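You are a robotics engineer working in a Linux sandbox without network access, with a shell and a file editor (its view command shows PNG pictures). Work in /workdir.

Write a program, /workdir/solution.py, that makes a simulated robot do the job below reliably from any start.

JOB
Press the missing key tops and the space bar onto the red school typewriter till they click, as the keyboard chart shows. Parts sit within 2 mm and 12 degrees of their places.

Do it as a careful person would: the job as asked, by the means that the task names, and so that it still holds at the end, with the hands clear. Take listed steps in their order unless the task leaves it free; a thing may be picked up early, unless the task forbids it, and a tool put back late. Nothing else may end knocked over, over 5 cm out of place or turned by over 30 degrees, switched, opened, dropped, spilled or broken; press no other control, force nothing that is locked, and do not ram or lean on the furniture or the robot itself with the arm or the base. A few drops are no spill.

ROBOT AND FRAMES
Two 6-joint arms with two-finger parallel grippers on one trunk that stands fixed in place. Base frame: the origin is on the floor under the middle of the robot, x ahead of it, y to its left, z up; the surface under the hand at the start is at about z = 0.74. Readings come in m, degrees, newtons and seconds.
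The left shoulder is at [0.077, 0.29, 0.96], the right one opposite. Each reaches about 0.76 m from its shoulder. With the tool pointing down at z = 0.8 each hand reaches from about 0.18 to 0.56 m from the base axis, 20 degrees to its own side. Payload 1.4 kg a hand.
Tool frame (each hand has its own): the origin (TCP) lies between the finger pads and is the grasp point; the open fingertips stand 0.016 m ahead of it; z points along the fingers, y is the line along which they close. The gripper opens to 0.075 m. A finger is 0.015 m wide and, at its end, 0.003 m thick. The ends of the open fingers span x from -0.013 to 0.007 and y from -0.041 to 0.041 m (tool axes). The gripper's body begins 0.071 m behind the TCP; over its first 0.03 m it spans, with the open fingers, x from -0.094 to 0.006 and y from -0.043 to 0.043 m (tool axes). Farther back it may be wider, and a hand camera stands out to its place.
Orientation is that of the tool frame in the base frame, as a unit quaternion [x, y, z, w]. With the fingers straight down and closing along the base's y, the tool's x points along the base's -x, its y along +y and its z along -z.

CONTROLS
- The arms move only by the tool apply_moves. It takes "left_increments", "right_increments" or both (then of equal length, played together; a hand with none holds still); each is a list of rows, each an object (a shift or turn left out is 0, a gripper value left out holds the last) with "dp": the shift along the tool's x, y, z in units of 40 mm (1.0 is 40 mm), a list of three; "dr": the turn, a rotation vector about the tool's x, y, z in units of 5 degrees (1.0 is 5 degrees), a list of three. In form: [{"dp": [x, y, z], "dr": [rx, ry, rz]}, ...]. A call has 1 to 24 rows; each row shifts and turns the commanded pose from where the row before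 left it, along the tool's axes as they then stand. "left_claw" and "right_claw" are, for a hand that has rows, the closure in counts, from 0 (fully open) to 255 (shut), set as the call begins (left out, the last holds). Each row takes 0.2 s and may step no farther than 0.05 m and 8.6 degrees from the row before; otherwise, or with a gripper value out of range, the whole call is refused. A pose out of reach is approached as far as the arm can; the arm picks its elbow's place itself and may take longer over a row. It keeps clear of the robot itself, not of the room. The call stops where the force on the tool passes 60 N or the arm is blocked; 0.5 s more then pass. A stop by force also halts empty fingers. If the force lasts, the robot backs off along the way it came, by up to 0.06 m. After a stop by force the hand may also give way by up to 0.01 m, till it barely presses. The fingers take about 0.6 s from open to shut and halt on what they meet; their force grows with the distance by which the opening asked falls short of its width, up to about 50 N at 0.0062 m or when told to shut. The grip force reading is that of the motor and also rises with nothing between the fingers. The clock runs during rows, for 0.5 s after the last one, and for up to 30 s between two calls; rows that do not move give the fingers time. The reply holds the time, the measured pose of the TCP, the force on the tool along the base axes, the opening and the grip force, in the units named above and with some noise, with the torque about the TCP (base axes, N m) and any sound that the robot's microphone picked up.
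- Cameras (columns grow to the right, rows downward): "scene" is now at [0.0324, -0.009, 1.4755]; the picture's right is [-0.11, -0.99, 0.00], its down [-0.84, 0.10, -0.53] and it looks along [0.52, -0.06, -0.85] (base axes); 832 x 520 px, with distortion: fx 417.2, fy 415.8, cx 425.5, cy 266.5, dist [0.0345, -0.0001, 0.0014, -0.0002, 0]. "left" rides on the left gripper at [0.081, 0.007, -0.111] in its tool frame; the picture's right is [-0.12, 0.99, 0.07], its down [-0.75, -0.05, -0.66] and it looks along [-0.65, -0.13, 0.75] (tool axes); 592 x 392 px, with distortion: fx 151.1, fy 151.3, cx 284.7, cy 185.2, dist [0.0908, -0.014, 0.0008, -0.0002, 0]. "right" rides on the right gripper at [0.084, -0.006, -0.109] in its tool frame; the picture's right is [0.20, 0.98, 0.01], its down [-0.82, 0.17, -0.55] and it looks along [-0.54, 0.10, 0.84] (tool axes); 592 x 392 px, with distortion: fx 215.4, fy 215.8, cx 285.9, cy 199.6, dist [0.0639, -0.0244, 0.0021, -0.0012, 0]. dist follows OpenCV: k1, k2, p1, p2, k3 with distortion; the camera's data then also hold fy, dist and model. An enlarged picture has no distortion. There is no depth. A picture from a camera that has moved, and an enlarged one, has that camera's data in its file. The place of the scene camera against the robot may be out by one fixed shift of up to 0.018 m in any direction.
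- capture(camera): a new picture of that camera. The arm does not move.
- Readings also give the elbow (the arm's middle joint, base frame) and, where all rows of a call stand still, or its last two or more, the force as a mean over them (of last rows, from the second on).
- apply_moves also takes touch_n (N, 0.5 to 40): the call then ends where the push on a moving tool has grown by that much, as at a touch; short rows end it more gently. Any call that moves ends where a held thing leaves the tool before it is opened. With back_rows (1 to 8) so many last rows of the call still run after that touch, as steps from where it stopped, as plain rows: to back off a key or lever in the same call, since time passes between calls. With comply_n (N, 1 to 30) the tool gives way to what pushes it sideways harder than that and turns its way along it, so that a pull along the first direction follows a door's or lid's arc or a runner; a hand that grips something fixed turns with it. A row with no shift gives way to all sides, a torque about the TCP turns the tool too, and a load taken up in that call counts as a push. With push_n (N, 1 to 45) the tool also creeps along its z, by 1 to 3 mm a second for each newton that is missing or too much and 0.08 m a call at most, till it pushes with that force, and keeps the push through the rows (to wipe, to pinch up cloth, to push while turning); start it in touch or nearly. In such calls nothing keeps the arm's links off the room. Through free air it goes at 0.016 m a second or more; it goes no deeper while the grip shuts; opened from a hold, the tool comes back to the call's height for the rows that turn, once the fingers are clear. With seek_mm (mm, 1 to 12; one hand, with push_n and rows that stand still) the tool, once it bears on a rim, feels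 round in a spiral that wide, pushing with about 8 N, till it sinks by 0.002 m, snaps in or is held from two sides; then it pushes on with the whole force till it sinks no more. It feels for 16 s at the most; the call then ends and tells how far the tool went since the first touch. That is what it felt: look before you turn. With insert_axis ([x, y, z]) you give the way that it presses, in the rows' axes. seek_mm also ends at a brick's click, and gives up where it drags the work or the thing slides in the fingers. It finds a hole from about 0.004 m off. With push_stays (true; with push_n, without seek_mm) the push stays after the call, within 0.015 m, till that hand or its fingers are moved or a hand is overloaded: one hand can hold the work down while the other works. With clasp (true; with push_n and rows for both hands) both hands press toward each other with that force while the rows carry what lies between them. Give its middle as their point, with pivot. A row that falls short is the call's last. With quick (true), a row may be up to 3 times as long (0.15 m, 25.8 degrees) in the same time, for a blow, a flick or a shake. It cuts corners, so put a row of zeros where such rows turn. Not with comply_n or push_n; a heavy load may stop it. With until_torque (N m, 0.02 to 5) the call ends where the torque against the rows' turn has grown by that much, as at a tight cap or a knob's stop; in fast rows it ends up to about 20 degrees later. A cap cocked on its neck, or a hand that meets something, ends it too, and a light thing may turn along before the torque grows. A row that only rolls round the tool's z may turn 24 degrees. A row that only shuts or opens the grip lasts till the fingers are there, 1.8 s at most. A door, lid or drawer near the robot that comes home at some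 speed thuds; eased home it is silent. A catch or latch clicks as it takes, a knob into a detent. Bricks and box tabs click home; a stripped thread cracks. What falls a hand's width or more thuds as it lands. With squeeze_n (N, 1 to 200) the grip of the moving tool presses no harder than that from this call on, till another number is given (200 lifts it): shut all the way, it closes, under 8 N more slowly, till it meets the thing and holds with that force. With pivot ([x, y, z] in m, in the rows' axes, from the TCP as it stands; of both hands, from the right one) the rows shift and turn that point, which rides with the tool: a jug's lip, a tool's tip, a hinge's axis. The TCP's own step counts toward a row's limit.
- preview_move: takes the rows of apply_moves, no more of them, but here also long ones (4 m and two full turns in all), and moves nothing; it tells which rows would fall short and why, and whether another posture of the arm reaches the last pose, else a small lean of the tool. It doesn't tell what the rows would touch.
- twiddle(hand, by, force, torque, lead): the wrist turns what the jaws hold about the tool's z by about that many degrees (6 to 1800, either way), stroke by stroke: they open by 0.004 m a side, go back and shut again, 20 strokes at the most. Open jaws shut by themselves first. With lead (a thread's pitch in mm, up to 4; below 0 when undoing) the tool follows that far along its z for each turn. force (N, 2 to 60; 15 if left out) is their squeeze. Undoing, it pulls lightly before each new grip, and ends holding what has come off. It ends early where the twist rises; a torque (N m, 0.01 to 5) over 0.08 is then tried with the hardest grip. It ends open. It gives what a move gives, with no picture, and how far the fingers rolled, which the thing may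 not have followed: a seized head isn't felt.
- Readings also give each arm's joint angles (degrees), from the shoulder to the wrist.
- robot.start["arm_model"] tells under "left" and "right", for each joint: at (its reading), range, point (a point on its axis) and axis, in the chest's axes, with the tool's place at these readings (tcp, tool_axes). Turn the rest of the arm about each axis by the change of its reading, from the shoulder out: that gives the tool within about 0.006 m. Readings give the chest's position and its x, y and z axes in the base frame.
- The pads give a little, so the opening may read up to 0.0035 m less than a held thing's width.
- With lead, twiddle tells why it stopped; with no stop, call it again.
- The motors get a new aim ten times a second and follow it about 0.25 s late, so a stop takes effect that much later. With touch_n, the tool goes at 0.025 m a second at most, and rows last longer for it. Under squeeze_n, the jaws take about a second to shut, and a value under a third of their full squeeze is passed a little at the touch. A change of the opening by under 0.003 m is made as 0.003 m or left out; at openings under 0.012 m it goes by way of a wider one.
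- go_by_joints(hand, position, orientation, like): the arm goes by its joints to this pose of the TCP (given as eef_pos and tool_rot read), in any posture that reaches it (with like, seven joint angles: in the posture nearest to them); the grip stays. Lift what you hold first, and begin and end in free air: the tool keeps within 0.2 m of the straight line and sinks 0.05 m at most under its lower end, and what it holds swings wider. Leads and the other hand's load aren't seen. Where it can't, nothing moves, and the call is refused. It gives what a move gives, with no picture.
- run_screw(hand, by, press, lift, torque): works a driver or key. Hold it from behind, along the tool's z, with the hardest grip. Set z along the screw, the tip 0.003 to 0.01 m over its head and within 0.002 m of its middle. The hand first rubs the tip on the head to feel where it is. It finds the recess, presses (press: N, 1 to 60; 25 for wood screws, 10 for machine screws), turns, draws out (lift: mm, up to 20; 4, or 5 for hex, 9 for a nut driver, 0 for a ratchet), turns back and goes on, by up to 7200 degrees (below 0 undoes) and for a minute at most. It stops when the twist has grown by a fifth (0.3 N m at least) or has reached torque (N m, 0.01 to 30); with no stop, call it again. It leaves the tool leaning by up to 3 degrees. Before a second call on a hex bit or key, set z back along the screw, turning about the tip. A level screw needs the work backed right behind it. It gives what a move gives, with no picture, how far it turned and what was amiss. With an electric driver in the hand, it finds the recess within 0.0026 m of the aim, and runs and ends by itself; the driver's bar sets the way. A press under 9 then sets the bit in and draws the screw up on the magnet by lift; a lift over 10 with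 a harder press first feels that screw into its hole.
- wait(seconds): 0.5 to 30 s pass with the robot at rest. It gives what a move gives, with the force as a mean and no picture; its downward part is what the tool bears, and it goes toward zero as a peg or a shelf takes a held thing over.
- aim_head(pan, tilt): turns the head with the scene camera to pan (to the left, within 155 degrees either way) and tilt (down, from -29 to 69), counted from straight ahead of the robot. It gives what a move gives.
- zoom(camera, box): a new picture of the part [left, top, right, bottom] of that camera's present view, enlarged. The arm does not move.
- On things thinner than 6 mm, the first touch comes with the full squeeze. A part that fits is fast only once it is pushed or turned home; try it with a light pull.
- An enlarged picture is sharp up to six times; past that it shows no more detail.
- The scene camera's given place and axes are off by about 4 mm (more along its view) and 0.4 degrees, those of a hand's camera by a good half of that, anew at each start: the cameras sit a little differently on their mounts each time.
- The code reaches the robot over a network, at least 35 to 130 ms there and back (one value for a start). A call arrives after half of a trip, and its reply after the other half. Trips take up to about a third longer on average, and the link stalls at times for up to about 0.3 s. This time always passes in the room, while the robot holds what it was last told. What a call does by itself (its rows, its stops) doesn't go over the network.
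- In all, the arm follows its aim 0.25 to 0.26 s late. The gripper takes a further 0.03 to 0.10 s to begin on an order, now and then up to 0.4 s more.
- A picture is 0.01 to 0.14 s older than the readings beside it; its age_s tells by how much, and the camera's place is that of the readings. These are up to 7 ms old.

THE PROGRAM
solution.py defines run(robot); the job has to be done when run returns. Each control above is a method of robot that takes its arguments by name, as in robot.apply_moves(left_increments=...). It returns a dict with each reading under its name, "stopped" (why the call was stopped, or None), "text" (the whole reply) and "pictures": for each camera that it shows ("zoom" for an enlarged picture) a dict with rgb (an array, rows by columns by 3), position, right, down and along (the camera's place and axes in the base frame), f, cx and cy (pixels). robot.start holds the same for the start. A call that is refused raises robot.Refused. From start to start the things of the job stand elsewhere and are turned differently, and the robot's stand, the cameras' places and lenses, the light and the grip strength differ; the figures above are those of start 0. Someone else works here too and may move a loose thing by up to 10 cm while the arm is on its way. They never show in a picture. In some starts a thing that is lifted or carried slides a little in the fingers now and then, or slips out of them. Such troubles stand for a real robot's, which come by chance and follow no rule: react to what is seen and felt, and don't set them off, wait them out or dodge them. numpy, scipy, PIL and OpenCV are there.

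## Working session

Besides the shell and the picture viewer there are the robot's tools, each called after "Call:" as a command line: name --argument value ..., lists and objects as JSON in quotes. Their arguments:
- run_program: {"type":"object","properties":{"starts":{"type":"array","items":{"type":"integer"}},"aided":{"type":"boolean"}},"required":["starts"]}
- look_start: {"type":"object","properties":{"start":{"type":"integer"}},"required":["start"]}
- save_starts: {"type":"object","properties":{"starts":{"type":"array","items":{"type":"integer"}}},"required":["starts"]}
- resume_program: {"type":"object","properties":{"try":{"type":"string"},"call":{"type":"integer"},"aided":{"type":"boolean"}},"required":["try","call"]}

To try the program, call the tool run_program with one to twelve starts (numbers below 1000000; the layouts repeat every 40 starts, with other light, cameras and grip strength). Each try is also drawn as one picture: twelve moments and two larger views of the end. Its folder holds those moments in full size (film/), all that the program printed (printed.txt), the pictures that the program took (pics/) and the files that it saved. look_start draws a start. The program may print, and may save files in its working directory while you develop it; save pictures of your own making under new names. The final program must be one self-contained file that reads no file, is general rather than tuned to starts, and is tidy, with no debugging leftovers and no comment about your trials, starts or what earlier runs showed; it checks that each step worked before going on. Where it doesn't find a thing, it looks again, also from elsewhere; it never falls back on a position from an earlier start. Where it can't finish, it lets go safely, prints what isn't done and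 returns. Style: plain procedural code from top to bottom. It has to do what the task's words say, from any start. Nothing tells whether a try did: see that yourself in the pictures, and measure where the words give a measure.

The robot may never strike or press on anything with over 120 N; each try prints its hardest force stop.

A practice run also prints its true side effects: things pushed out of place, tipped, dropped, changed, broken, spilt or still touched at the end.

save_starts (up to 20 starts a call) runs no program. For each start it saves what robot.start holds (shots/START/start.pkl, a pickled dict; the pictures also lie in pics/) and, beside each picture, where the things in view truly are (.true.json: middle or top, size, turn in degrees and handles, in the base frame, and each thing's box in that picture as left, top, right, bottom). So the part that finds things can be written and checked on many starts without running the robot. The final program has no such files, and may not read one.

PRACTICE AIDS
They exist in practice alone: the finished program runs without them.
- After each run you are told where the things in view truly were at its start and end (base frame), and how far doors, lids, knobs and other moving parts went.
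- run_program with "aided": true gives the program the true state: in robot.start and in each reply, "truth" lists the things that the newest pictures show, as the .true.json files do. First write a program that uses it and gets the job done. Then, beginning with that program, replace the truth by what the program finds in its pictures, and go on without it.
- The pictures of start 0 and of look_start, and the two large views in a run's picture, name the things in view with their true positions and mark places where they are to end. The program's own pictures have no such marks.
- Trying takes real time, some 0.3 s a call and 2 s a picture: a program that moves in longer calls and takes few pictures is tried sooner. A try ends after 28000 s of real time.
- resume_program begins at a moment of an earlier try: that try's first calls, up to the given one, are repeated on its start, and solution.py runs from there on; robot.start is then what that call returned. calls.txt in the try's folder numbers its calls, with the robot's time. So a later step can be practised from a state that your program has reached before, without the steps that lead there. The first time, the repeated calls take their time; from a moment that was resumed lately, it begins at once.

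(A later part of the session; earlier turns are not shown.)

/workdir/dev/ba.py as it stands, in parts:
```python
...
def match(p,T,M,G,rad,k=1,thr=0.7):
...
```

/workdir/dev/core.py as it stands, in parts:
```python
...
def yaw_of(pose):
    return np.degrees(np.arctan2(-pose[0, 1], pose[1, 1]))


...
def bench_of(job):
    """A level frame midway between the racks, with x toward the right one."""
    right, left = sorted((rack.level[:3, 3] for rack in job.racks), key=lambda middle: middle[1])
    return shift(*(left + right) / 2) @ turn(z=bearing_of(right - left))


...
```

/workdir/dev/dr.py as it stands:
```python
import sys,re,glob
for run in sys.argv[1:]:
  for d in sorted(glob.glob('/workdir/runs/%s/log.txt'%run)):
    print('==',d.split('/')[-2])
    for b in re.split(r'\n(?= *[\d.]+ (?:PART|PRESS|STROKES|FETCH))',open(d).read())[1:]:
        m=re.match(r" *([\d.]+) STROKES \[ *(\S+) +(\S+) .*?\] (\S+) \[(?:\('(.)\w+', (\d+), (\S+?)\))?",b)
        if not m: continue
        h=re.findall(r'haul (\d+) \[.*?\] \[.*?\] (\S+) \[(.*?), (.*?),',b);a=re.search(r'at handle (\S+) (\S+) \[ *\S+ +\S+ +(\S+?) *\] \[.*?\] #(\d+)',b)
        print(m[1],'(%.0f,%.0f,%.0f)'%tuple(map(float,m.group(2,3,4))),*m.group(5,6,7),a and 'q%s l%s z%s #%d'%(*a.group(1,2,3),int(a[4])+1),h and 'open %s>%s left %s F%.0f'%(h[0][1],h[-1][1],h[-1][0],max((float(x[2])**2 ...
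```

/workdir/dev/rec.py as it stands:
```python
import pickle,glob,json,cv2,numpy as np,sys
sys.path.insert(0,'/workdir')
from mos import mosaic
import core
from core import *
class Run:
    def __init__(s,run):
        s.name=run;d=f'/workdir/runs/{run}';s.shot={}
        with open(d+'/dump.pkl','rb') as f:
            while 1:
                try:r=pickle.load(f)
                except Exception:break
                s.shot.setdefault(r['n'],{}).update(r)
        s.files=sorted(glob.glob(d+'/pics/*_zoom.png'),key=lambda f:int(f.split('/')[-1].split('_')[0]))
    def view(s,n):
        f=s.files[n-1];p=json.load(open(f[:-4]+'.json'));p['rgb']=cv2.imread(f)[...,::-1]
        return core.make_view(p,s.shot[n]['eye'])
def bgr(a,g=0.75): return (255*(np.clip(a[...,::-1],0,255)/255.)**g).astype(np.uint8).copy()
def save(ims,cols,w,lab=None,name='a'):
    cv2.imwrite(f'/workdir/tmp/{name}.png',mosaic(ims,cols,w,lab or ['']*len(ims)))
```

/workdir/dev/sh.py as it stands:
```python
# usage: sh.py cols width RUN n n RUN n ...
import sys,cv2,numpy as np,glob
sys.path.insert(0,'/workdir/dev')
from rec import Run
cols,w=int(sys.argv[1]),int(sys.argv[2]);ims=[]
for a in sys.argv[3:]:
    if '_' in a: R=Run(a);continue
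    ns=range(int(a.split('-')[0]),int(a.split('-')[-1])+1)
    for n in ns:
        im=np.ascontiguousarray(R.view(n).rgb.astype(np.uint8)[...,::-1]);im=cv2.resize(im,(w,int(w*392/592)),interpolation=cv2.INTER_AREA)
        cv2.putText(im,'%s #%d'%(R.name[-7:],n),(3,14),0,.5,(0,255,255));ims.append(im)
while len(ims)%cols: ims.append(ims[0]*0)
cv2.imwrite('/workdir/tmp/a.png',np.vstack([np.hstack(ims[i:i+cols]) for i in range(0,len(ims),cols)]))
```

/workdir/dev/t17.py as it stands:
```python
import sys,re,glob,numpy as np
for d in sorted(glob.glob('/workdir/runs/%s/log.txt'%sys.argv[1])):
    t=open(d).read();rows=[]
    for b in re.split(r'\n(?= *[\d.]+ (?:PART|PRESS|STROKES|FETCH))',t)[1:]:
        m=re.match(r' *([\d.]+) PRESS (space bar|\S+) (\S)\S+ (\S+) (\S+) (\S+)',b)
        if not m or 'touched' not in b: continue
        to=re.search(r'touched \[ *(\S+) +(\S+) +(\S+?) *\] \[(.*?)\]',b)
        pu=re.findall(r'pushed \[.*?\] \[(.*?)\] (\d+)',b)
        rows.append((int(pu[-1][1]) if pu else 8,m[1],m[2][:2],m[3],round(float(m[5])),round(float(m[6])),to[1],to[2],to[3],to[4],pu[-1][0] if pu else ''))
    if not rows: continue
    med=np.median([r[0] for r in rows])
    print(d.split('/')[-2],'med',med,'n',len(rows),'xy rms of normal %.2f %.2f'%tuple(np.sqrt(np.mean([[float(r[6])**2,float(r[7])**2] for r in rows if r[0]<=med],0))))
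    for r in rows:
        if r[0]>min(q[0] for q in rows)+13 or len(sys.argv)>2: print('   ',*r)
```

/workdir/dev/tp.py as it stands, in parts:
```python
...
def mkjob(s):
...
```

```bash
cd /workdir && grep -n -A8 "^def presses_for" runs/027_start55/solution.py; grep -n -A5 "^def grip_pose" runs/027_start55/solution.py; python3 dev/t17.py '030_*' | cut -c1-110 | head -60
```

```text
782:def presses_for(part):
783-    """(cost, pose of the shut fingers). The wrist is soft: at a lean far from 13, a press shoves the typewriter away."""
784-    stances = list(product((90, -90), range(5, 36, 5))) + list(product((0,), range(24 if part.name in GLYPHS else 8, 41, 4)))
785-    return [((lean - 13) ** 2 / 12 + abs(quarter) / 6, grip_pose(quarter, lean, 0)) for quarter, lean in stances]
786-
787-
788-def ease(job, hand, thing, place, grips, height=30):
789-    """How much room the arm has to work at a place, and so high above it, with a grip or an array of them."""
790-    poses = rigid(frame_of(job, thing, hand) @ place) @ grips
768:def grip_pose(quarter, lean, depth=4.3):
769-    """The tool in the frame of a part that it holds by the top, across its width or, at quarter +-90, its depth."""
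770-    ahead = np.interp(lean, (0, 25), (-5, -2)) if depth else -2
771-    return turn(z=90 + quarter) @ shift(ahead, 0, -depth) @ attitude(0, lean) @ shift(*-np.array(FINGERTIP))
772-
773-
030_start107 med 8.0 n 18 xy rms of normal 0.76 0.72
    45 509.4 SH r -60 13 -1.9 0.32 -0.79 -2.4, 0.0, 6.5 -2.1, -1.7, 47.5
    45 882.0 K r -60 13 -2.01 -0.62 -0.62 1.4, -0.8, 9.0 -1.9, -2.6, 46.9
    45 933.5 J r 60 13 2.82 -0.5 -0.66 -3.0, -0.8, 10.0 -3.9, -3.1, 48.4
030_start33 med 20.0 n 19 xy rms of normal 1.05 0.90
    40 556.9 sp r 60 13 -0.89 0.71 0.81 -1.4, -1.4, 9.9 -6.1, -4.6, 38.3
    45 599.8 SH l -60 13 -1.19 -0.1 -0.75 -0.6, 1.2, 8.9 -4.1, 5.7, 45.8
    45 695.1 N l 60 13 0.89 0.91 -0.69 -1.9, 1.5, 9.2 -3.6, 3.7, 45.8
    45 917.4 Z l 60 13 0.95 0.55 -0.72 -0.8, -0.4, 8.9 -2.8, 1.9, 44.6
    45 965.0 SH l 60 13 1.24 0.06 -0.83 -0.6, 0.1, 9.9 -3.0, 2.1, 47.1
    30 1008.7 L l -60 13 -0.8 0.51 -0.61 0.7, 0.0, 11.0 -3.3, 2.9, 28.4
    45 1170.1 G l 60 13 2.76 -0.08 -0.82 -0.8, 0.2, 8.0 -3.1, 2.4, 46.7
    45 1294.7 S l 60 13 3.2 0.68 -0.83 0.8, -0.1, 9.5 -4.5, 3.1, 46.0
030_start80 med 8.0 n 19 xy rms of normal 0.75 0.44
    45 201.5 SH r -60 13 -1.76 0.22 -0.63 -0.4, -0.5, 9.6 -4.7, -2.1, 46.3
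    45 222.3 SH r -60 13 -1.11 -0.13 -0.54 -0.8, -0.2, 8.7 -5.5, -2.8, 45.4
    45 1127.2 Z l 60 9 1.11 -0.43 -0.37 1.0, -0.9, 7.9 -0.1, 3.3, 45.8
    45 1259.9 SH l 60 13 0.74 -0.14 -0.38 0.2, 1.4, 10.1 -3.6, 2.6, 45.1
    45 1405.2 L r -60 13 -1.88 -0.23 -0.59 0.4, 0.6, 10.4 -4.3, -3.0, 46.8
    45 1540.5 K r -60 13 -2.06 -0.68 -0.46 0.3, 0.4, 10.9 -3.8, -2.6, 45.4
    40 1588.3 J r 60 13 1.2 -0.25 -0.33 1.2, 1.0, 9.1 -4.0, -1.1, 41.2
    45 1634.3 H r 60 13 1.47 -0.91 -0.14 -0.8, -1.5, 9.0 -4.0, -2.8, 47.8
030_start81 med 20.0 n 16 xy rms of normal 0.82 0.72
    45 253.0 SH r -60 13 -0. -0.51 -0.19 -1.4, 0.7, 8.8 -4.1, -1.6, 49.3
    45 927.5 X r 60 13 0.44 -0.54 -0.19 -1.7, -1.4, 7.2 -4.2, -2.7, 45.9
    45 2104.6 L r -60 13 -1.6 0.6 -0.61 -2.5, 0.5, 7.8 -4.0, -1.0, 47.7
    45 2691.1 H r 60 13 1.94 1.17 -0.55 -0.7, -0.3, 13.0 -4.5, -2.7, 45.7
    45 2839.7 G r 60 13 1.41 0.6 -0.3 0.5, 0.5, 11.3 -4.4, -1.7, 47.4
    45 3383.0 S r 60 13 2.38 0.41 -0.39 -1.8, -1.5, 5.7 -5.6, -5.1, 45.7
030_start85 med 8.0 n 18 xy rms of normal 0.62 0.63
    45 158.0 SH r -60 13 -0.98 0.51 -0.73 0.9, -0.3, 10.9 -2.0, -2.0, 45.4
    45 849.0 C l 60 13 2.4 -0.12 -0.59 1.3, -0.6, 8.9 -1.7, 1.7, 46.8
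    45 1419.6 SH l 60 13 1.27 -0.11 -0.85 -1.3, 0.5, 8.8 -2.3, 3.5, 44.0
    45 1475.7 L r -60 9 -1.2 0.62 -0.61 -2.5, -1.8, 9.2 -0.1, -4.7, 46.6
    45 2611.1 S l 60 13 1.95 0.73 -0.68 0.1, -0.4, 9.4 -2.6, 1.0, 46.2
    45 2664.7 A l 60 13 1.14 0.77 -0.61 0.2, -1.0, 9.0 -2.7, 1.8, 46.5
030_start96 med 20.0 n 27 xy rms of normal 0.80 0.96
    45 243.3 SH r -60 13 -0.92 -0.13 -0.01 -1.5, -0.7, 8.6 -3.3, -1.3, 48.0
    45 336.8 N l 60 13 1.45 0.86 -0.61 0.0, -0.4, 6.7 -2.3, 2.4, 47.0
    45 432.1 V l 60 13 1.8 -0.61 0.02 -1.6, 1.6, 8.3 -4.9, 5.7, 45.5
    45 494.4 C l 60 13 1.11 0.94 0.26 0.8, -0.3, 8.8 -2.4, 2.5, 46.4
    45 567.5 X l 60 13 2.45 -0.22 0.03 -1.9, 1.2, 8.2 -2.9, 1.5, 45.3
    45 629.3 Z l 60 13 1.67 1.5 -0.06 -0.4, -0.9, 10.3 -2.6, 2.3, 47.2
    45 692.3 SH l 60 13 1.69 1.05 -0.63 -2.5, 1.6, 5.7 -3.4, 1.4, 46.5
    45 714.6 SH l 60 13 1.15 0.47 -0.15 1.4, -0.2, 10.0 -4.7, 1.7, 45.4
    45 998.5 F l 60 13 2.14 1.36 0.08 1.7, -1.4, 7.8 -5.1, 2.1, 45.4
    45 1069.1 D l 60 13 1.24 0.36 0.12 1.2, -0.4, 9.4 -3.9, 3.5, 44.9
    45 1114.5 S l 60 13 1.36 0.76 0.09 1.2, -0.9, 9.2 -2.7, 2.1, 46.1
    45 1186.2 A l 60 13 0.39 -1.08 0.34 0.0, 0.5, 7.9 -3.7, 2.2, 46.3
```

```bash
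cd /workdir && cat > dev/t21.py <<'E'
import sys,re,glob,numpy as np
rows=[]
for pat in sys.argv[1:]:
  for d in sorted(glob.glob('/workdir/runs/%s/log.txt'%pat)):
    t=open(d).read();rr=[]
    for b in re.split(r'\n(?= *[\d.]+ (?:PART|PRESS|STROKES|FETCH))',t)[1:]:
        m=re.match(r' *([\d.]+) PRESS (space bar|\S+) (\S)\S+ (\S+) (\S+) (\S+)',b)
        if not m or 'touched' not in b: continue
        to=re.search(r'touched \[ *(\S+) +(\S+) +(\S+?) *\] \[(.*?)\]',b)
        pu=re.findall(r'pushed \[.*?\] \[(.*?)\] (\d+)',b)
        ok='SEATED %s True'%m[2].split()[-1] in b
        rr.append([int(pu[-1][1]) if pu else 8,m[2],round(float(m[4])),(round(float(m[5]))+180)%360-180,round(float(m[6])),float(to[1]),float(to[2]),float(to[3]),ok,d.split('/')[-2],m[1]])
    if rr:
        lo=np.percentile([r[0] for r in rr],25)
        for r in rr: rows.append(r+[r[0]>max(lo+13,21) or not r[8]])
for name,sel in (('A row',lambda r:r[1] in list('ASDFGHJKL')),('Z row',lambda r:r[1] in list('ZXCVBNM')+['SHIFT']),('bar',lambda r:r[1]=='space bar')):
    for q in sorted(set(abs(r[3]) for r in rows)):
        s=[r for r in rows if sel(r) and abs(r[3])==q]
        if not s: continue
        print(name,'q',q,len(s),'notok',sum(not r[8] for r in s))
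        al=lambda r: r[6] if q==0 else -r[5]*np.sign(r[3])
        ac=lambda r: r[5] if q==0 else r[6]
        print('   along',[(b,sum(r[-1] for r in s if b<=al(r)<b+.75),sum(1 for r in s if b<=al(r)<b+.75)) for b in np.arange(-3,3.5,.75).tolist()])
        print('   across',[(b,sum(r[-1] for r in s if b<=abs(ac(r))<b+.5),sum(1 for r in s if b<=abs(ac(r))<b+.5)) for b in np.arange(0,3,.5).tolist()])
E
python3 dev/t21.py '02[0-7]_*'; python3 dev/t21.py '030_*'
```

```text
A row q 0 103 notok 2
   along [(-3.0, 0, 0), (-2.25, np.int64(5), 5), (-1.5, np.int64(3), 8), (-0.75, np.int64(1), 25), (0.0, np.int64(1), 29), (0.75, np.int64(2), 27), (1.5, 0, 7), (2.25, 0, 1), (3.0, 0, 0)]
   across [(0.0, np.int64(5), 46), (0.5, np.int64(3), 29), (1.0, np.int64(2), 19), (1.5, np.int64(1), 5), (2.0, np.int64(2), 4), (2.5, 0, 0)]
Z row q 0 99 notok 3
   along [(-3.0, np.int64(4), 4), (-2.25, np.int64(5), 8), (-1.5, np.int64(6), 15), (-0.75, np.int64(2), 15), (0.0, 0, 32), (0.75, 0, 19), (1.5, 0, 5), (2.25, 0, 1), (3.0, 0, 0)]
   across [(0.0, np.int64(6), 39), (0.5, np.int64(4), 29), (1.0, np.int64(5), 25), (1.5, np.int64(1), 3), (2.0, np.int64(1), 3), (2.5, 0, 0)]
Z row q 90 1 notok 0
   along [(-3.0, 0, 0), (-2.25, 0, 0), (-1.5, np.int64(1), 1), (-0.75, 0, 0), (0.0, 0, 0), (0.75, 0, 0), (1.5, 0, 0), (2.25, 0, 0), (3.0, 0, 0)]
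   across [(0.0, 0, 0), (0.5, np.int64(1), 1), (1.0, 0, 0), (1.5, 0, 0), (2.0, 0, 0), (2.5, 0, 0)]
bar q 0 9 notok 0
   along [(-3.0, 0, 0), (-2.25, 0, 0), (-1.5, 0, 0), (-0.75, 0, 2), (0.0, 0, 2), (0.75, np.int64(2), 2), (1.5, 0, 2), (2.25, 0, 1), (3.0, 0, 0)]
   across [(0.0, np.int64(2), 5), (0.5, 0, 1), (1.0, 0, 2), (1.5, 0, 1), (2.0, 0, 0), (2.5, 0, 0)]
A row q 60 55 notok 4
   along [(-3.0, np.int64(3), 3), (-2.25, np.int64(7), 7), (-1.5, np.int64(8), 13), (-0.75, np.int64(1), 7), (0.0, 0, 10), (0.75, 0, 11), (1.5, 0, 3), (2.25, 0, 0), (3.0, 0, 0)]
   across [(0.0, np.int64(5), 16), (0.5, np.int64(12), 29), (1.0, np.int64(3), 9), (1.5, 0, 1), (2.0, 0, 0), (2.5, 0, 0)]
Z row q 60 56 notok 8
   along [(-3.0, np.int64(2), 2), (-2.25, np.int64(5), 5), (-1.5, np.int64(12), 13), (-0.75, np.int64(2), 9), (0.0, np.int64(1), 15), (0.75, 0, 10), (1.5, 0, 2), (2.25, 0, 0), (3.0, 0, 0)]
   across [(0.0, np.int64(12), 29), (0.5, np.int64(8), 18), (1.0, np.int64(1), 5), (1.5, np.int64(1), 4), (2.0, 0, 0), (2.5, 0, 0)]
bar q 60 6 notok 0
   along [(-3.0, 0, 0), (-2.25, 0, 0), (-1.5, 0, 1), (-0.75, 0, 1), (0.0, 0, 2), (0.75, np.int64(1), 2), (1.5, 0, 0), (2.25, 0, 0), (3.0, 0, 0)]
   across [(0.0, 0, 4), (0.5, np.int64(1), 2), (1.0, 0, 0), (1.5, 0, 0), (2.0, 0, 0), (2.5, 0, 0)]
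```

```bash
cd /workdir && python3 dev/dr.py 030_start19 030_start33 030_start107 | cut -c1-220
```

```text
== 030_start19
88.7 (684,-2,68) r 7 23 q-90.0 l30.0 z-2.64 #86 open 8.1>1.9 left 5 F7 
128.4 (673,-10,71) r 7 23 q-90.0 l30.0 z0.31 #95 open 8.1>8.1 left 7 F1 
159.0 (673,-9,72) r 7 23 q-90.0 l30.0 z-0.35 #104 open 8.4>8.4 left 7 F1 
190.9 (672,-9,72) r 7 23 q-90.0 l30.0 z-2.32 #113 open 8.1>1.5 left 5 F8 
226.9 (671,-15,74) r 5 19 q-90.0 l40.0 z-2.19 #122 open 13.0>1.5 left 3 F6 
263.3 (674,-26,78) r 5 12 q-90.0 l30.0 z0.1 #131 open 8.1>0.0 left 2 F7 lost from sight
299.4 (615,-75,82) l 7 28 None [] lost from sight
313.6 (615,-75,82) l 7 28 None [] lost from sight
320.3 (615,-75,82) l 7 28 None [] lost from sight
327.2 (615,-75,82) l 7 28 None [] lost from sight
333.9 (615,-75,82) l 7 28 None [] lost from sight
340.9 (615,-75,82) l 7 28 None [] lost from sight
347.6 (615,-75,82) l 7 28 None [] lost from sight
354.4 (615,-75,82) l 7 28 None [] lost from sight
== 030_start33
74.1 (609,35,105) l 10 27 q90.0 l20.0 z-1.25 #77 open 19.2>0.0 left 5 F12 
114.8 (603,45,107) l 9 24 q90.0 l20.0 z-0.53 #89 open 20.0>0.0 left 4 F14 
150.0 (599,44,109) l 9 24 q90.0 l20.0 z-0.53 #101 open 19.8>0.0 left 4 F13 
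186.2 (594,45,111) l 10 34 q90.0 l20.0 z-0.58 #113 open 19.9>0.0 left 6 F14 
219.6 (591,42,112) l 10 34 q90.0 l20.0 z-0.58 #125 open 20.6>0.0 left 4 F18 
255.8 (580,44,117) l 10 34 q90.0 l20.0 z-1.32 #137 open 22.6>0.0 left 4 F18 
296.4 (568,41,125) l 10 27 q90.0 l20.0 z-0.95 #149 open 19.0>0.0 left 5 F17 
332.9 (560,40,129) l 9 24 q90.0 l20.0 z-1.04 #161 open 19.9>0.0 left 1 F20 
373.7 (510,40,148) r 9 35 q90.0 l20.0 z3.73 #176 open 26.6>25.0 left 0 F23 
430.7 (555,60,172) r 6 24 q90.0 l20.0 z13.26 #188 open 28.1>21.1 left 0 F17  limit at 60
471.1 (559,30,-163) l 10 43 q90.0 l10.0 z-1.85 #197 open 9.7>10.2 left 0 F8 
517.9 (493,-63,-119) None None None None [] 
== 030_start107
71.2 (650,-5,-179) l 7 30 q90.0 l30.0 z1.07 #71 open 9.6>9.6 left 0 F14 
115.3 (583,-14,-151) r 5 21 q90.0 l50.0 z-0.52 #80 open 16.8>0.0 left 0 F34 
158.6 (595,-26,-145) r 4 17 q90.0 l50.0 z-0.19 #92 open 16.7>0.0 left 0 F31 
195.0 (599,-30,-140) r 3 13 q90.0 l50.0 z1.65 #101 open 16.8>0.0 left 1 F36 
232.2 (598,-39,-136) r 2 8 q90.0 l50.0 z1.58 #110 open 16.3>17.8 left 1 F31 
269.9 (602,-46,-128) l 3 11 q90.0 l10.0 z-0.66 #119 open 9.6>10.2 left 0 F18 
317.4 (566,-42,-112) l 3 13 q-90.0 l20.0 z-1.53 #128 open 9.6>9.8 left 0 F20 
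354.1 (560,-62,-101) None None None None [] 
```

Call:
look_start --start 19

```text
clock: 0.0
left_eef_pos: [0.2765, 0.4379, 1.0057]
left_tool_rot: [-0.001, 1.0, 0.006, -0.001]
left_force: [0.3, -0.4, -0.1]
left_wrist_torque: [-0.02, -0.02, 0.02]
left_width: 0.075
left_grip_force: 0.0
left_joint angles: [-27.6, 4.9, 0.0, 93.7, 81.2, 90.6, -27.5]
left_elbow: [0.098, 0.32, 1.2231]
right_eef_pos: [0.3274, -0.2198, 1.0076]
right_tool_rot: [0.0, 1.0, 0.001, -0.001]
right_force: [0.0, 0.0, 0.4]
right_wrist_torque: [-0.01, -0.03, -0.01]
right_width: 0.075
right_grip_force: 0.0
right_joint angles: [14.4, 11.3, 0.0, 85.9, 82.9, 89.9, 14.3]
right_elbow: [0.1289, -0.2821, 1.2189]
chest position: [-0.0001, 0.0002, 0.96]
chest axes: [[1.0, -0.0004, 0.0], [0.0004, 1.0, 0.0], [0.0, 0.0, 1.0]]
pictures: runs/032_start19/pics/000_scene.png, runs/032_start19/pics/000_right.png, runs/032_start19/pics/000_left.png
```

View /workdir/runs/032_start19/pics/000_scene.png

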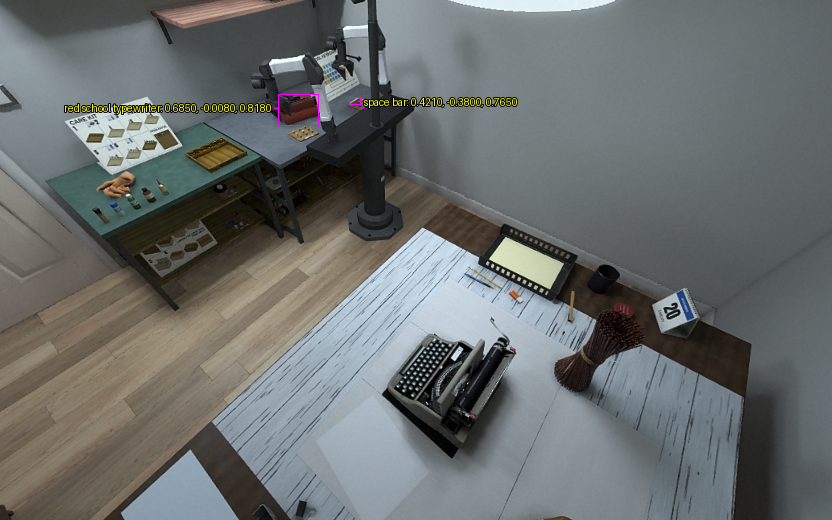

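```bash
cd /workdir && python3 dev/sh.py 3 500 030_start19 86 122 131 132 133 134
```

```text
(no output)
```

View /workdir/tmp/a.png

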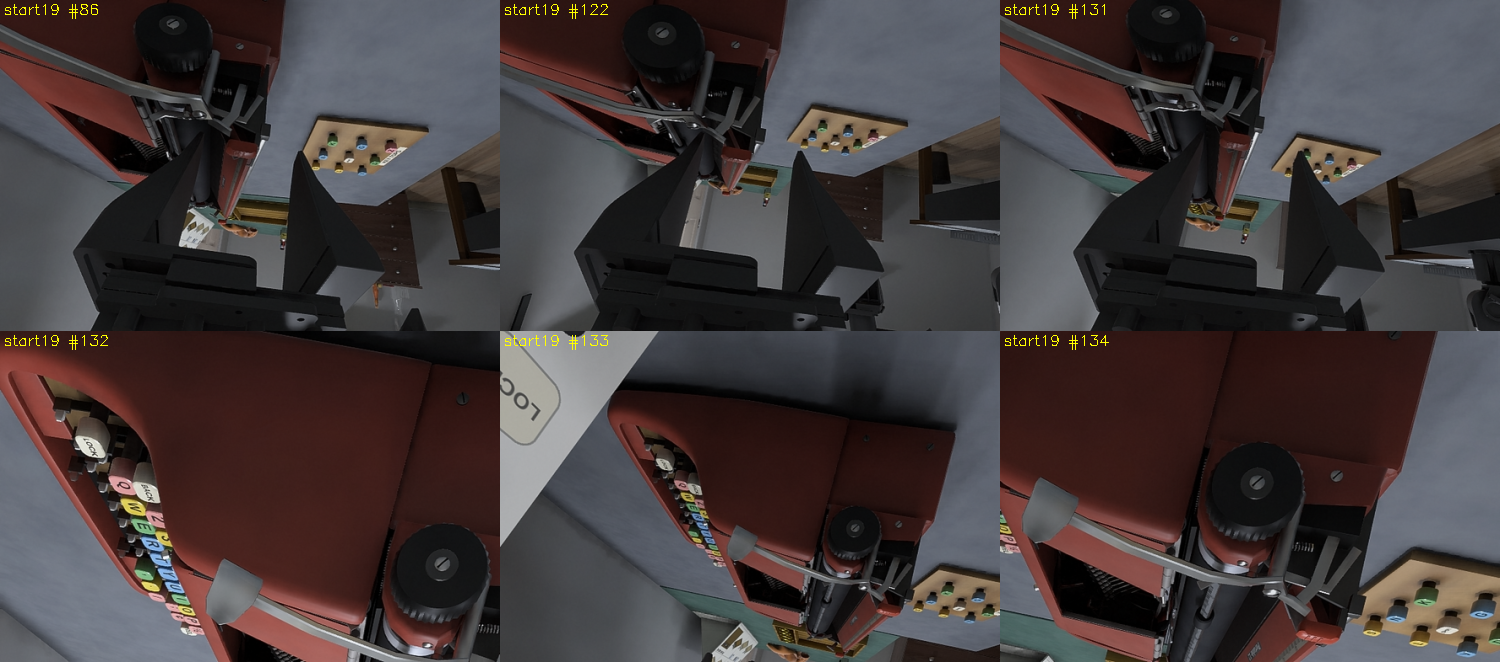

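```bash
cd /workdir && cat dev/tp.py; grep -h "left the tool\|limit" runs/030_start19/log.txt runs/030_start33/log.txt | cut -c1-250 | head -5
```

```text
import sys,time
from reach import layout
from core import *
def mkjob(s):
    sc,W,R=layout(s);parts=[SimpleNamespace(name=name, size=PART_SIZES.get(name, KEY_SIZE), seat=shift(x + pitch * i, y, z),on=None, place=None, clicked=False,failed=[]) for names, x, pitch, y, z in MISSING_ROWS for i, name in enumerate(names)]
    [setattr(p,"rank",i) for i,p in enumerate(parts)];job=SimpleNamespace(parts=parts,size=sc,keyboard=new_keyboard(),racks=[],working=None);W[:3,3]*=1000;job.keyboard.level=W
    for h,names in (('right','B X SHIFT C J F M A H'),('left','S N K L SHIFT G V D Z')):
        r=new_rack();r.level=R[h].copy();r.level[:3,3]*=1000;job.racks.append(r)
        for n,peg in zip(names.split(),PEGS):
            p=next(p for p in parts if p.name==n and p.on is None);p.on,p.place=r,shift(*peg)
    job.racks[0].back=BOARD_BACKS[1];parts[0].on,parts[0].place=job.racks[0],shift(*BAR_PEGS)
    return job
if __name__=='__main__':
  for s in map(int,sys.argv[1:]):
    job=mkjob(s);t=time.time();P=job.keyboard.level;out=[];a0=hardship(job,P)
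    for done in range(10):
        st = plan_strokes(job)
        if not st: break
        h,hd,g,gl,_=st[0];I=intrusion(job,P@gl).max(0);P=P@gl[-1];job.keyboard.level=P
        out.append('| %s%d,%d q%d l%d n%d/%d>(%d,%d,%d) i%d'%(h[0],hd[0,3],hd[1,3],round(yaw_of(g)-90),round(np.degrees(np.arcsin(-g[2,0]))),len(gl),len(st),*P[:2,3],yaw_of(P)+90,I.max()))
    pl=plan_pull(job,7)
    if a0>5:print(s,round(a0),*out,'=>',round(hardship(job,P)),' '.join(p.name[:2] for p in job.parts for c in [direct_carry(job,p,(p.on,p.place))] if c.room<12),'pull',None if pl is None else round(norm(pl)),'%.0fs'%(time.time()-t))
 153.2   ! {'stopped': 'stopped in row 2 (right hand): the held thing left the tool; '}
 185.2   ! {'stopped': 'stopped in row 2 (right hand): the held thing left the tool; '}
 293.7   ! {'stopped': 'stopped in row 3 (right hand): the held thing left the tool; '}
 109.4   ! {'stopped': 'stopped in row 3 (left hand): the held thing left the tool; '}
 144.5   ! {'stopped': 'stopped in row 3 (left hand): the held thing left the tool; '}
```

```bash
cd /workdir/dev && cat > t22.py <<'E'
from tp import *
for s in range(40):
    try: job=mkjob(s)
    except Exception as e: continue
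    b=bench_of(job)
    print(s,'bench %d,%d %d'%(*b[:2,3],yaw_of(b)+90),*['| %d,%d %d'%(*r.level[:2,3],yaw_of(r.level)+90) for r in job.racks+[job.keyboard]])
E
python3 t22.py
```

```text
0 bench 417,-18 1 | 424,-301 3 | 411,265 1 | 537,-37 3
1 bench 360,-113 0 | 355,-395 24 | 364,168 2 | 445,-122 4
2 bench 450,-4 4 | 473,-292 3 | 428,282 22 | 575,31 18
3 bench 377,56 0 | 379,-249 10 | 374,362 -3 | 583,52 265
4 bench 392,-104 -8 | 348,-385 8 | 436,176 -17 | 527,-79 -10
5 bench 424,-18 0 | 427,-314 4 | 421,277 5 | 544,-13 -2
6 bench 359,11 -3 | 342,-285 -4 | 376,307 -8 | 498,33 15
7 bench 366,13 -2 | 356,-263 -4 | 376,291 -5 | 483,31 -15
8 bench 520,-84 -6 | 487,-364 -10 | 554,194 -12 | 666,-88 -15
9 bench 434,-92 -2 | 422,-377 12 | 447,192 11 | 564,-89 -4
10 bench 495,83 -1 | 485,-230 16 | 504,397 -6 | 606,53 -5
11 bench 385,-46 -4 | 364,-320 -11 | 406,227 -17 | 507,-41 -25
12 bench 498,40 0 | 498,-250 -25 | 499,331 15 | 601,27 8
13 bench 456,-46 4 | 481,-348 12 | 430,255 7 | 552,-25 -16
14 bench 429,73 -6 | 399,-205 0 | 460,351 -11 | 458,35 -90
15 bench 498,4 -3 | 483,-289 -21 | 514,297 0 | 628,-7 -13
16 bench 488,43 2 | 499,-258 -4 | 477,345 -10 | 690,64 -90
18 bench 453,-87 4 | 472,-363 -2 | 433,187 8 | 559,-72 4
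19 bench 385,-92 -9 | 339,-378 -1 | 432,193 -12 | 685,-8 159
20 bench 519,-82 -4 | 496,-384 1 | 541,218 -24 | 659,-94 -5
21 bench 505,-60 0 | 510,-344 -16 | 500,222 0 | 631,-53 15
22 bench 397,47 2 | 409,-231 0 | 385,327 13 | 529,37 -16
23 bench 518,-82 -1 | 508,-369 -10 | 528,204 18 | 659,-79 -15
24 bench 534,78 3 | 552,-216 10 | 515,374 27 | 648,129 -9
25 bench 431,-101 -9 | 382,-380 -8 | 480,177 13 | 591,-90 -23
26 bench 408,32 5 | 434,-249 15 | 383,313 -12 | 500,53 13
27 bench 490,-23 0 | 492,-311 -3 | 488,263 -10 | 668,1 -89
28 bench 505,-75 1 | 514,-362 -9 | 496,211 5 | 643,-62 3
29 bench 515,-101 -9 | 473,-361 15 | 557,158 -14 | 654,-85 -6
30 bench 507,58 3 | 525,-249 -14 | 490,367 -5 | 637,102 24
31 bench 399,-16 -6 | 362,-316 14 | 435,284 13 | 537,-17 -2
32 bench 502,-54 5 | 531,-330 0 | 473,221 -8 | 620,-35 17
33 bench 338,-20 1 | 346,-317 1 | 330,276 1 | 608,33 193
34 bench 451,50 -2 | 439,-242 -6 | 463,343 4 | 513,58 64
35 bench 366,-24 -4 | 342,-322 -2 | 391,273 3 | 510,9 6
36 bench 371,-43 -9 | 326,-331 -4 | 417,245 -2 | 485,-61 -14
37 bench 431,-23 -3 | 413,-311 -2 | 449,265 -17 | 653,-27 269
38 bench 384,-49 -3 | 368,-320 7 | 400,221 -14 | 527,-50 -10
39 bench 514,21 -1 | 506,-266 -12 | 522,310 2 | 553,8 11
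```

```bash
cd /workdir && grep -v "align\|spot #" runs/030_start17/log.txt | head -12 | cut -c1-200; python3 -c "
import cv2,numpy as np
a=[cv2.imread('runs/031_start17/pics/000_%s.png'%n) for n in ('scene','right','left')]
cv2.imwrite('tmp/a.png',np.hstack([cv2.resize(x,(600,380)) for x in a]))"
```

```text
   1.7   ! {'stopped': 'stopped in row 6 (right hand): the arm was blocked; ', 'the right forearm leant on something, up to 20 N': ''}
   1.7 SETBACK the hand did not get there
   2.7   ! {'stopped': 'stopped in row 2 (right hand): the arm was blocked (forearm on something outside); ', 'the right forearm leant on something, up to 19 N': ''}
   2.7 SETBACK the hand did not get there
   3.8   ! {'stopped': 'stopped in row 2 (right hand): the arm was blocked; ', 'the right forearm leant on something, up to 34 N': ''}
   3.8 SETBACK the hand did not get there
   5.4   ! {'the right forearm leant on something, up to 4 N': ''}
   6.4   ! {'stopped': 'stopped in row 2 (right hand): the arm was blocked; ', 'the right forearm leant on something, up to 34 N': ''}
   6.4 SETBACK the hand did not get there
```

View /workdir/tmp/a.png

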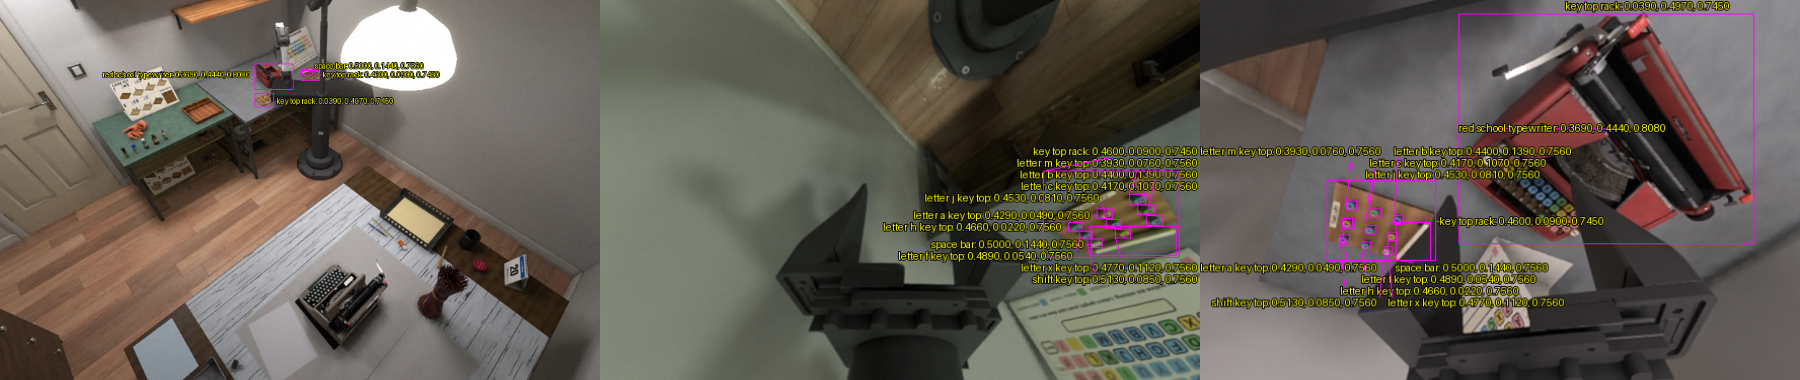

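```bash
cd /workdir && cat runs/031_start17/pics/000_right.json | head -c 700; echo; head -3 runs/030_start17/calls.txt | cut -c1-300; python3 - <<'E'
import json,cv2,numpy as np
c=json.load(open('/workdir/runs/031_start17/pics/000_right.json'))
im=cv2.imread('/workdir/runs/031_start17/pics/000_right.png')
cv2.imwrite('/workdir/tmp/a.png',cv2.resize((255*(im/255.)**0.6).astype(np.uint8),None,fx=1.6,fy=1.6))
E
```

```text
{"position": [0.2264, -0.3062, 0.9938], "right": [-0.0427, 0.9991, 0.0042], "down": [0.823, 0.0328, 0.5672], "along": [0.5665, 0.0277, -0.8236], "f": 164.1, "cx": 303.5, "cy": 197.0, "fy": 164.5, "dist": [0.0762, -0.0153, 0.0013, -0.0006, 0], "model": "radial", "age_s": 0.109}
1 1.7 s apply_moves
2 2.7 s apply_moves
3 3.8 s apply_moves
```

View /workdir/tmp/a.png

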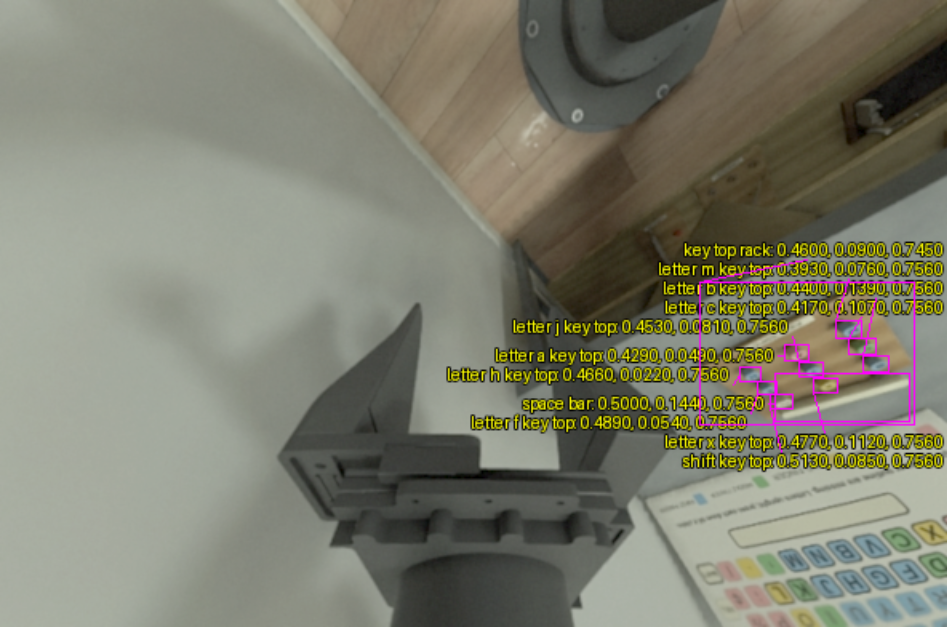

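```bash
cd /workdir && python3 - <<'E'
import json,cv2,numpy as np,pickle
c=json.load(open('/workdir/runs/031_start17/pics/000_right.png'.replace('.png','.json')))
K=np.array([[c['f'],0,c['cx']],[0,c['fy'],c['cy']],[0,0,1]])
P=[]
for p in ((295,0),(400,115),(505,238)):
    u=cv2.undistortPoints(np.array([[p]])/1.6,K,np.array(c['dist']))[0,0]
    r=u[0]*np.array(c['right'])+u[1]*np.array(c['down'])+np.array(c['along'])
    o=np.array(c['position']);P.append(o-r*o[2]/r[2]);print(P[-1],P[-1][:2]@[.72,-.69])
import glob
for s in (0,3,5,17,19):
    try:
        d=pickle.load(open('shots/%d/start.pkl'%s,'rb'));print(s,d['left_eef_pos'],d['right_eef_pos'],d['head pan, tilt'])
    except Exception as e: print(s,e)
E
```

```text
[ 9.93451743e-03 -7.69045056e-01  1.11022302e-16] 0.5377939412563826
[ 0.2084707 -0.55382    0.       ] 0.5322347000264804
[ 0.5513427  -0.21415911  0.        ] 0.5447365303459917
0 [0.3071, 0.1275, 1.0037] [0.2557, -0.0963, 1.0037] [-6.6, 58.1]
3 [0.3057, 0.1317, 0.9948] [0.2644, -0.0669, 0.9947] [8.0, 59.4]
5 [0.2566, 0.0936, 1.0054] [0.3103, -0.1229, 1.0061] [-9.6, 57.8]
17 'head pan, tilt'
19 'head pan, tilt'
```

```bash
cd /workdir; grep -n "found\|slid\|STROKES\|PART space\|PART B" runs/030_start107/log.txt | cut -c1-170 | sed -n '1,3p;16,24p'; cat dev/dr.py
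```

```text
2:   4.8 found #2 (7, 7, 38, 38, 0.22) [472.69 262.31 760.34] -98.39
7:  10.8 found #10 (7, 7, 38, 38, 0.2) [ 471.   -324.39  756.6 ] -94.92
36:  40.4 found #45 (10, 10, 0, 0, 0.99) [649.64  -4.63 738.14] -179.07
171: 317.4  slid [566.35 -41.71 729.72] -111.83 #120 (24, 24, 0, 0, 0.08) [6.9, -7.1, -10.5] ([0.575, -0.035, 0.809], -113.0)
172: 317.4 STROKES [566.35 -41.71 729.72] -111.83 [('left', 3, 13)] 34.3 61.69
185: 354.1  slid [559.53 -61.5  727.69] -101.34 #129 (24, 24, 0, 0, 0.08) [-1.8, -8.4, -2.4] ([0.565, -0.058, 0.809], -102.0)
186: 354.1 STROKES [559.53 -61.5  727.69] -101.34 [] 13.3 62.53
212: 415.7  slid [ 465.18 -294.74  748.08] -95.01 #152 (13, 15, 38, 38, 0.12) [4.0, -9.6, -6.2] ([0.565, -0.058, 0.809], -102.0)
213: 415.7 PART space bar right 26.7 90.0 35.0 [   8.  -124.6] 64.96
331: 617.4 PART B right -1.45 0.0 28.0 [  -0.03 -105.05] 70.12
333: 619.8 PART B right -1.45 0.0 28.0 [  -0.03 -105.05] 70.21
335: 622.2 PART B right -1.45 0.0 28.0 [  -0.03 -105.05] 70.31
import sys,re,glob
for run in sys.argv[1:]:
  for d in sorted(glob.glob('/workdir/runs/%s/log.txt'%run)):
    print('==',d.split('/')[-2])
    for b in re.split(r'\n(?= *[\d.]+ (?:PART|PRESS|STROKES|FETCH))',open(d).read())[1:]:
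        m=re.match(r" *([\d.]+) STROKES \[ *(\S+) +(\S+) .*?\] (\S+) \[(?:\('(.)\w+', (\d+), (\S+?)\))?",b)
        if not m: continue
        h=re.findall(r'haul (\d+) \[.*?\] \[.*?\] (\S+) \[(.*?), (.*?),',b);a=re.search(r'at handle (\S+) (\S+) \[ *\S+ +\S+ +(\S+?) *\] \[.*?\] #(\d+)',b)
        print(m[1],'(%.0f,%.0f,%.0f)'%tuple(map(float,m.group(2,3,4))),*m.group(5,6,7),a and 'q%s l%s z%s #%d'%(*a.group(1,2,3),int(a[4])+1),h and 'open %s>%s left %s F%.0f'%(h[0][1],h[-1][1],h[-1][0],max((float(x[2])**2+float(x[3])**2)**.5 for x in h)),*re.findall(r'SETBACK (.*)|$',b)[:1],*re.findall(r'limit at \d+|leant',b)[:1])
```

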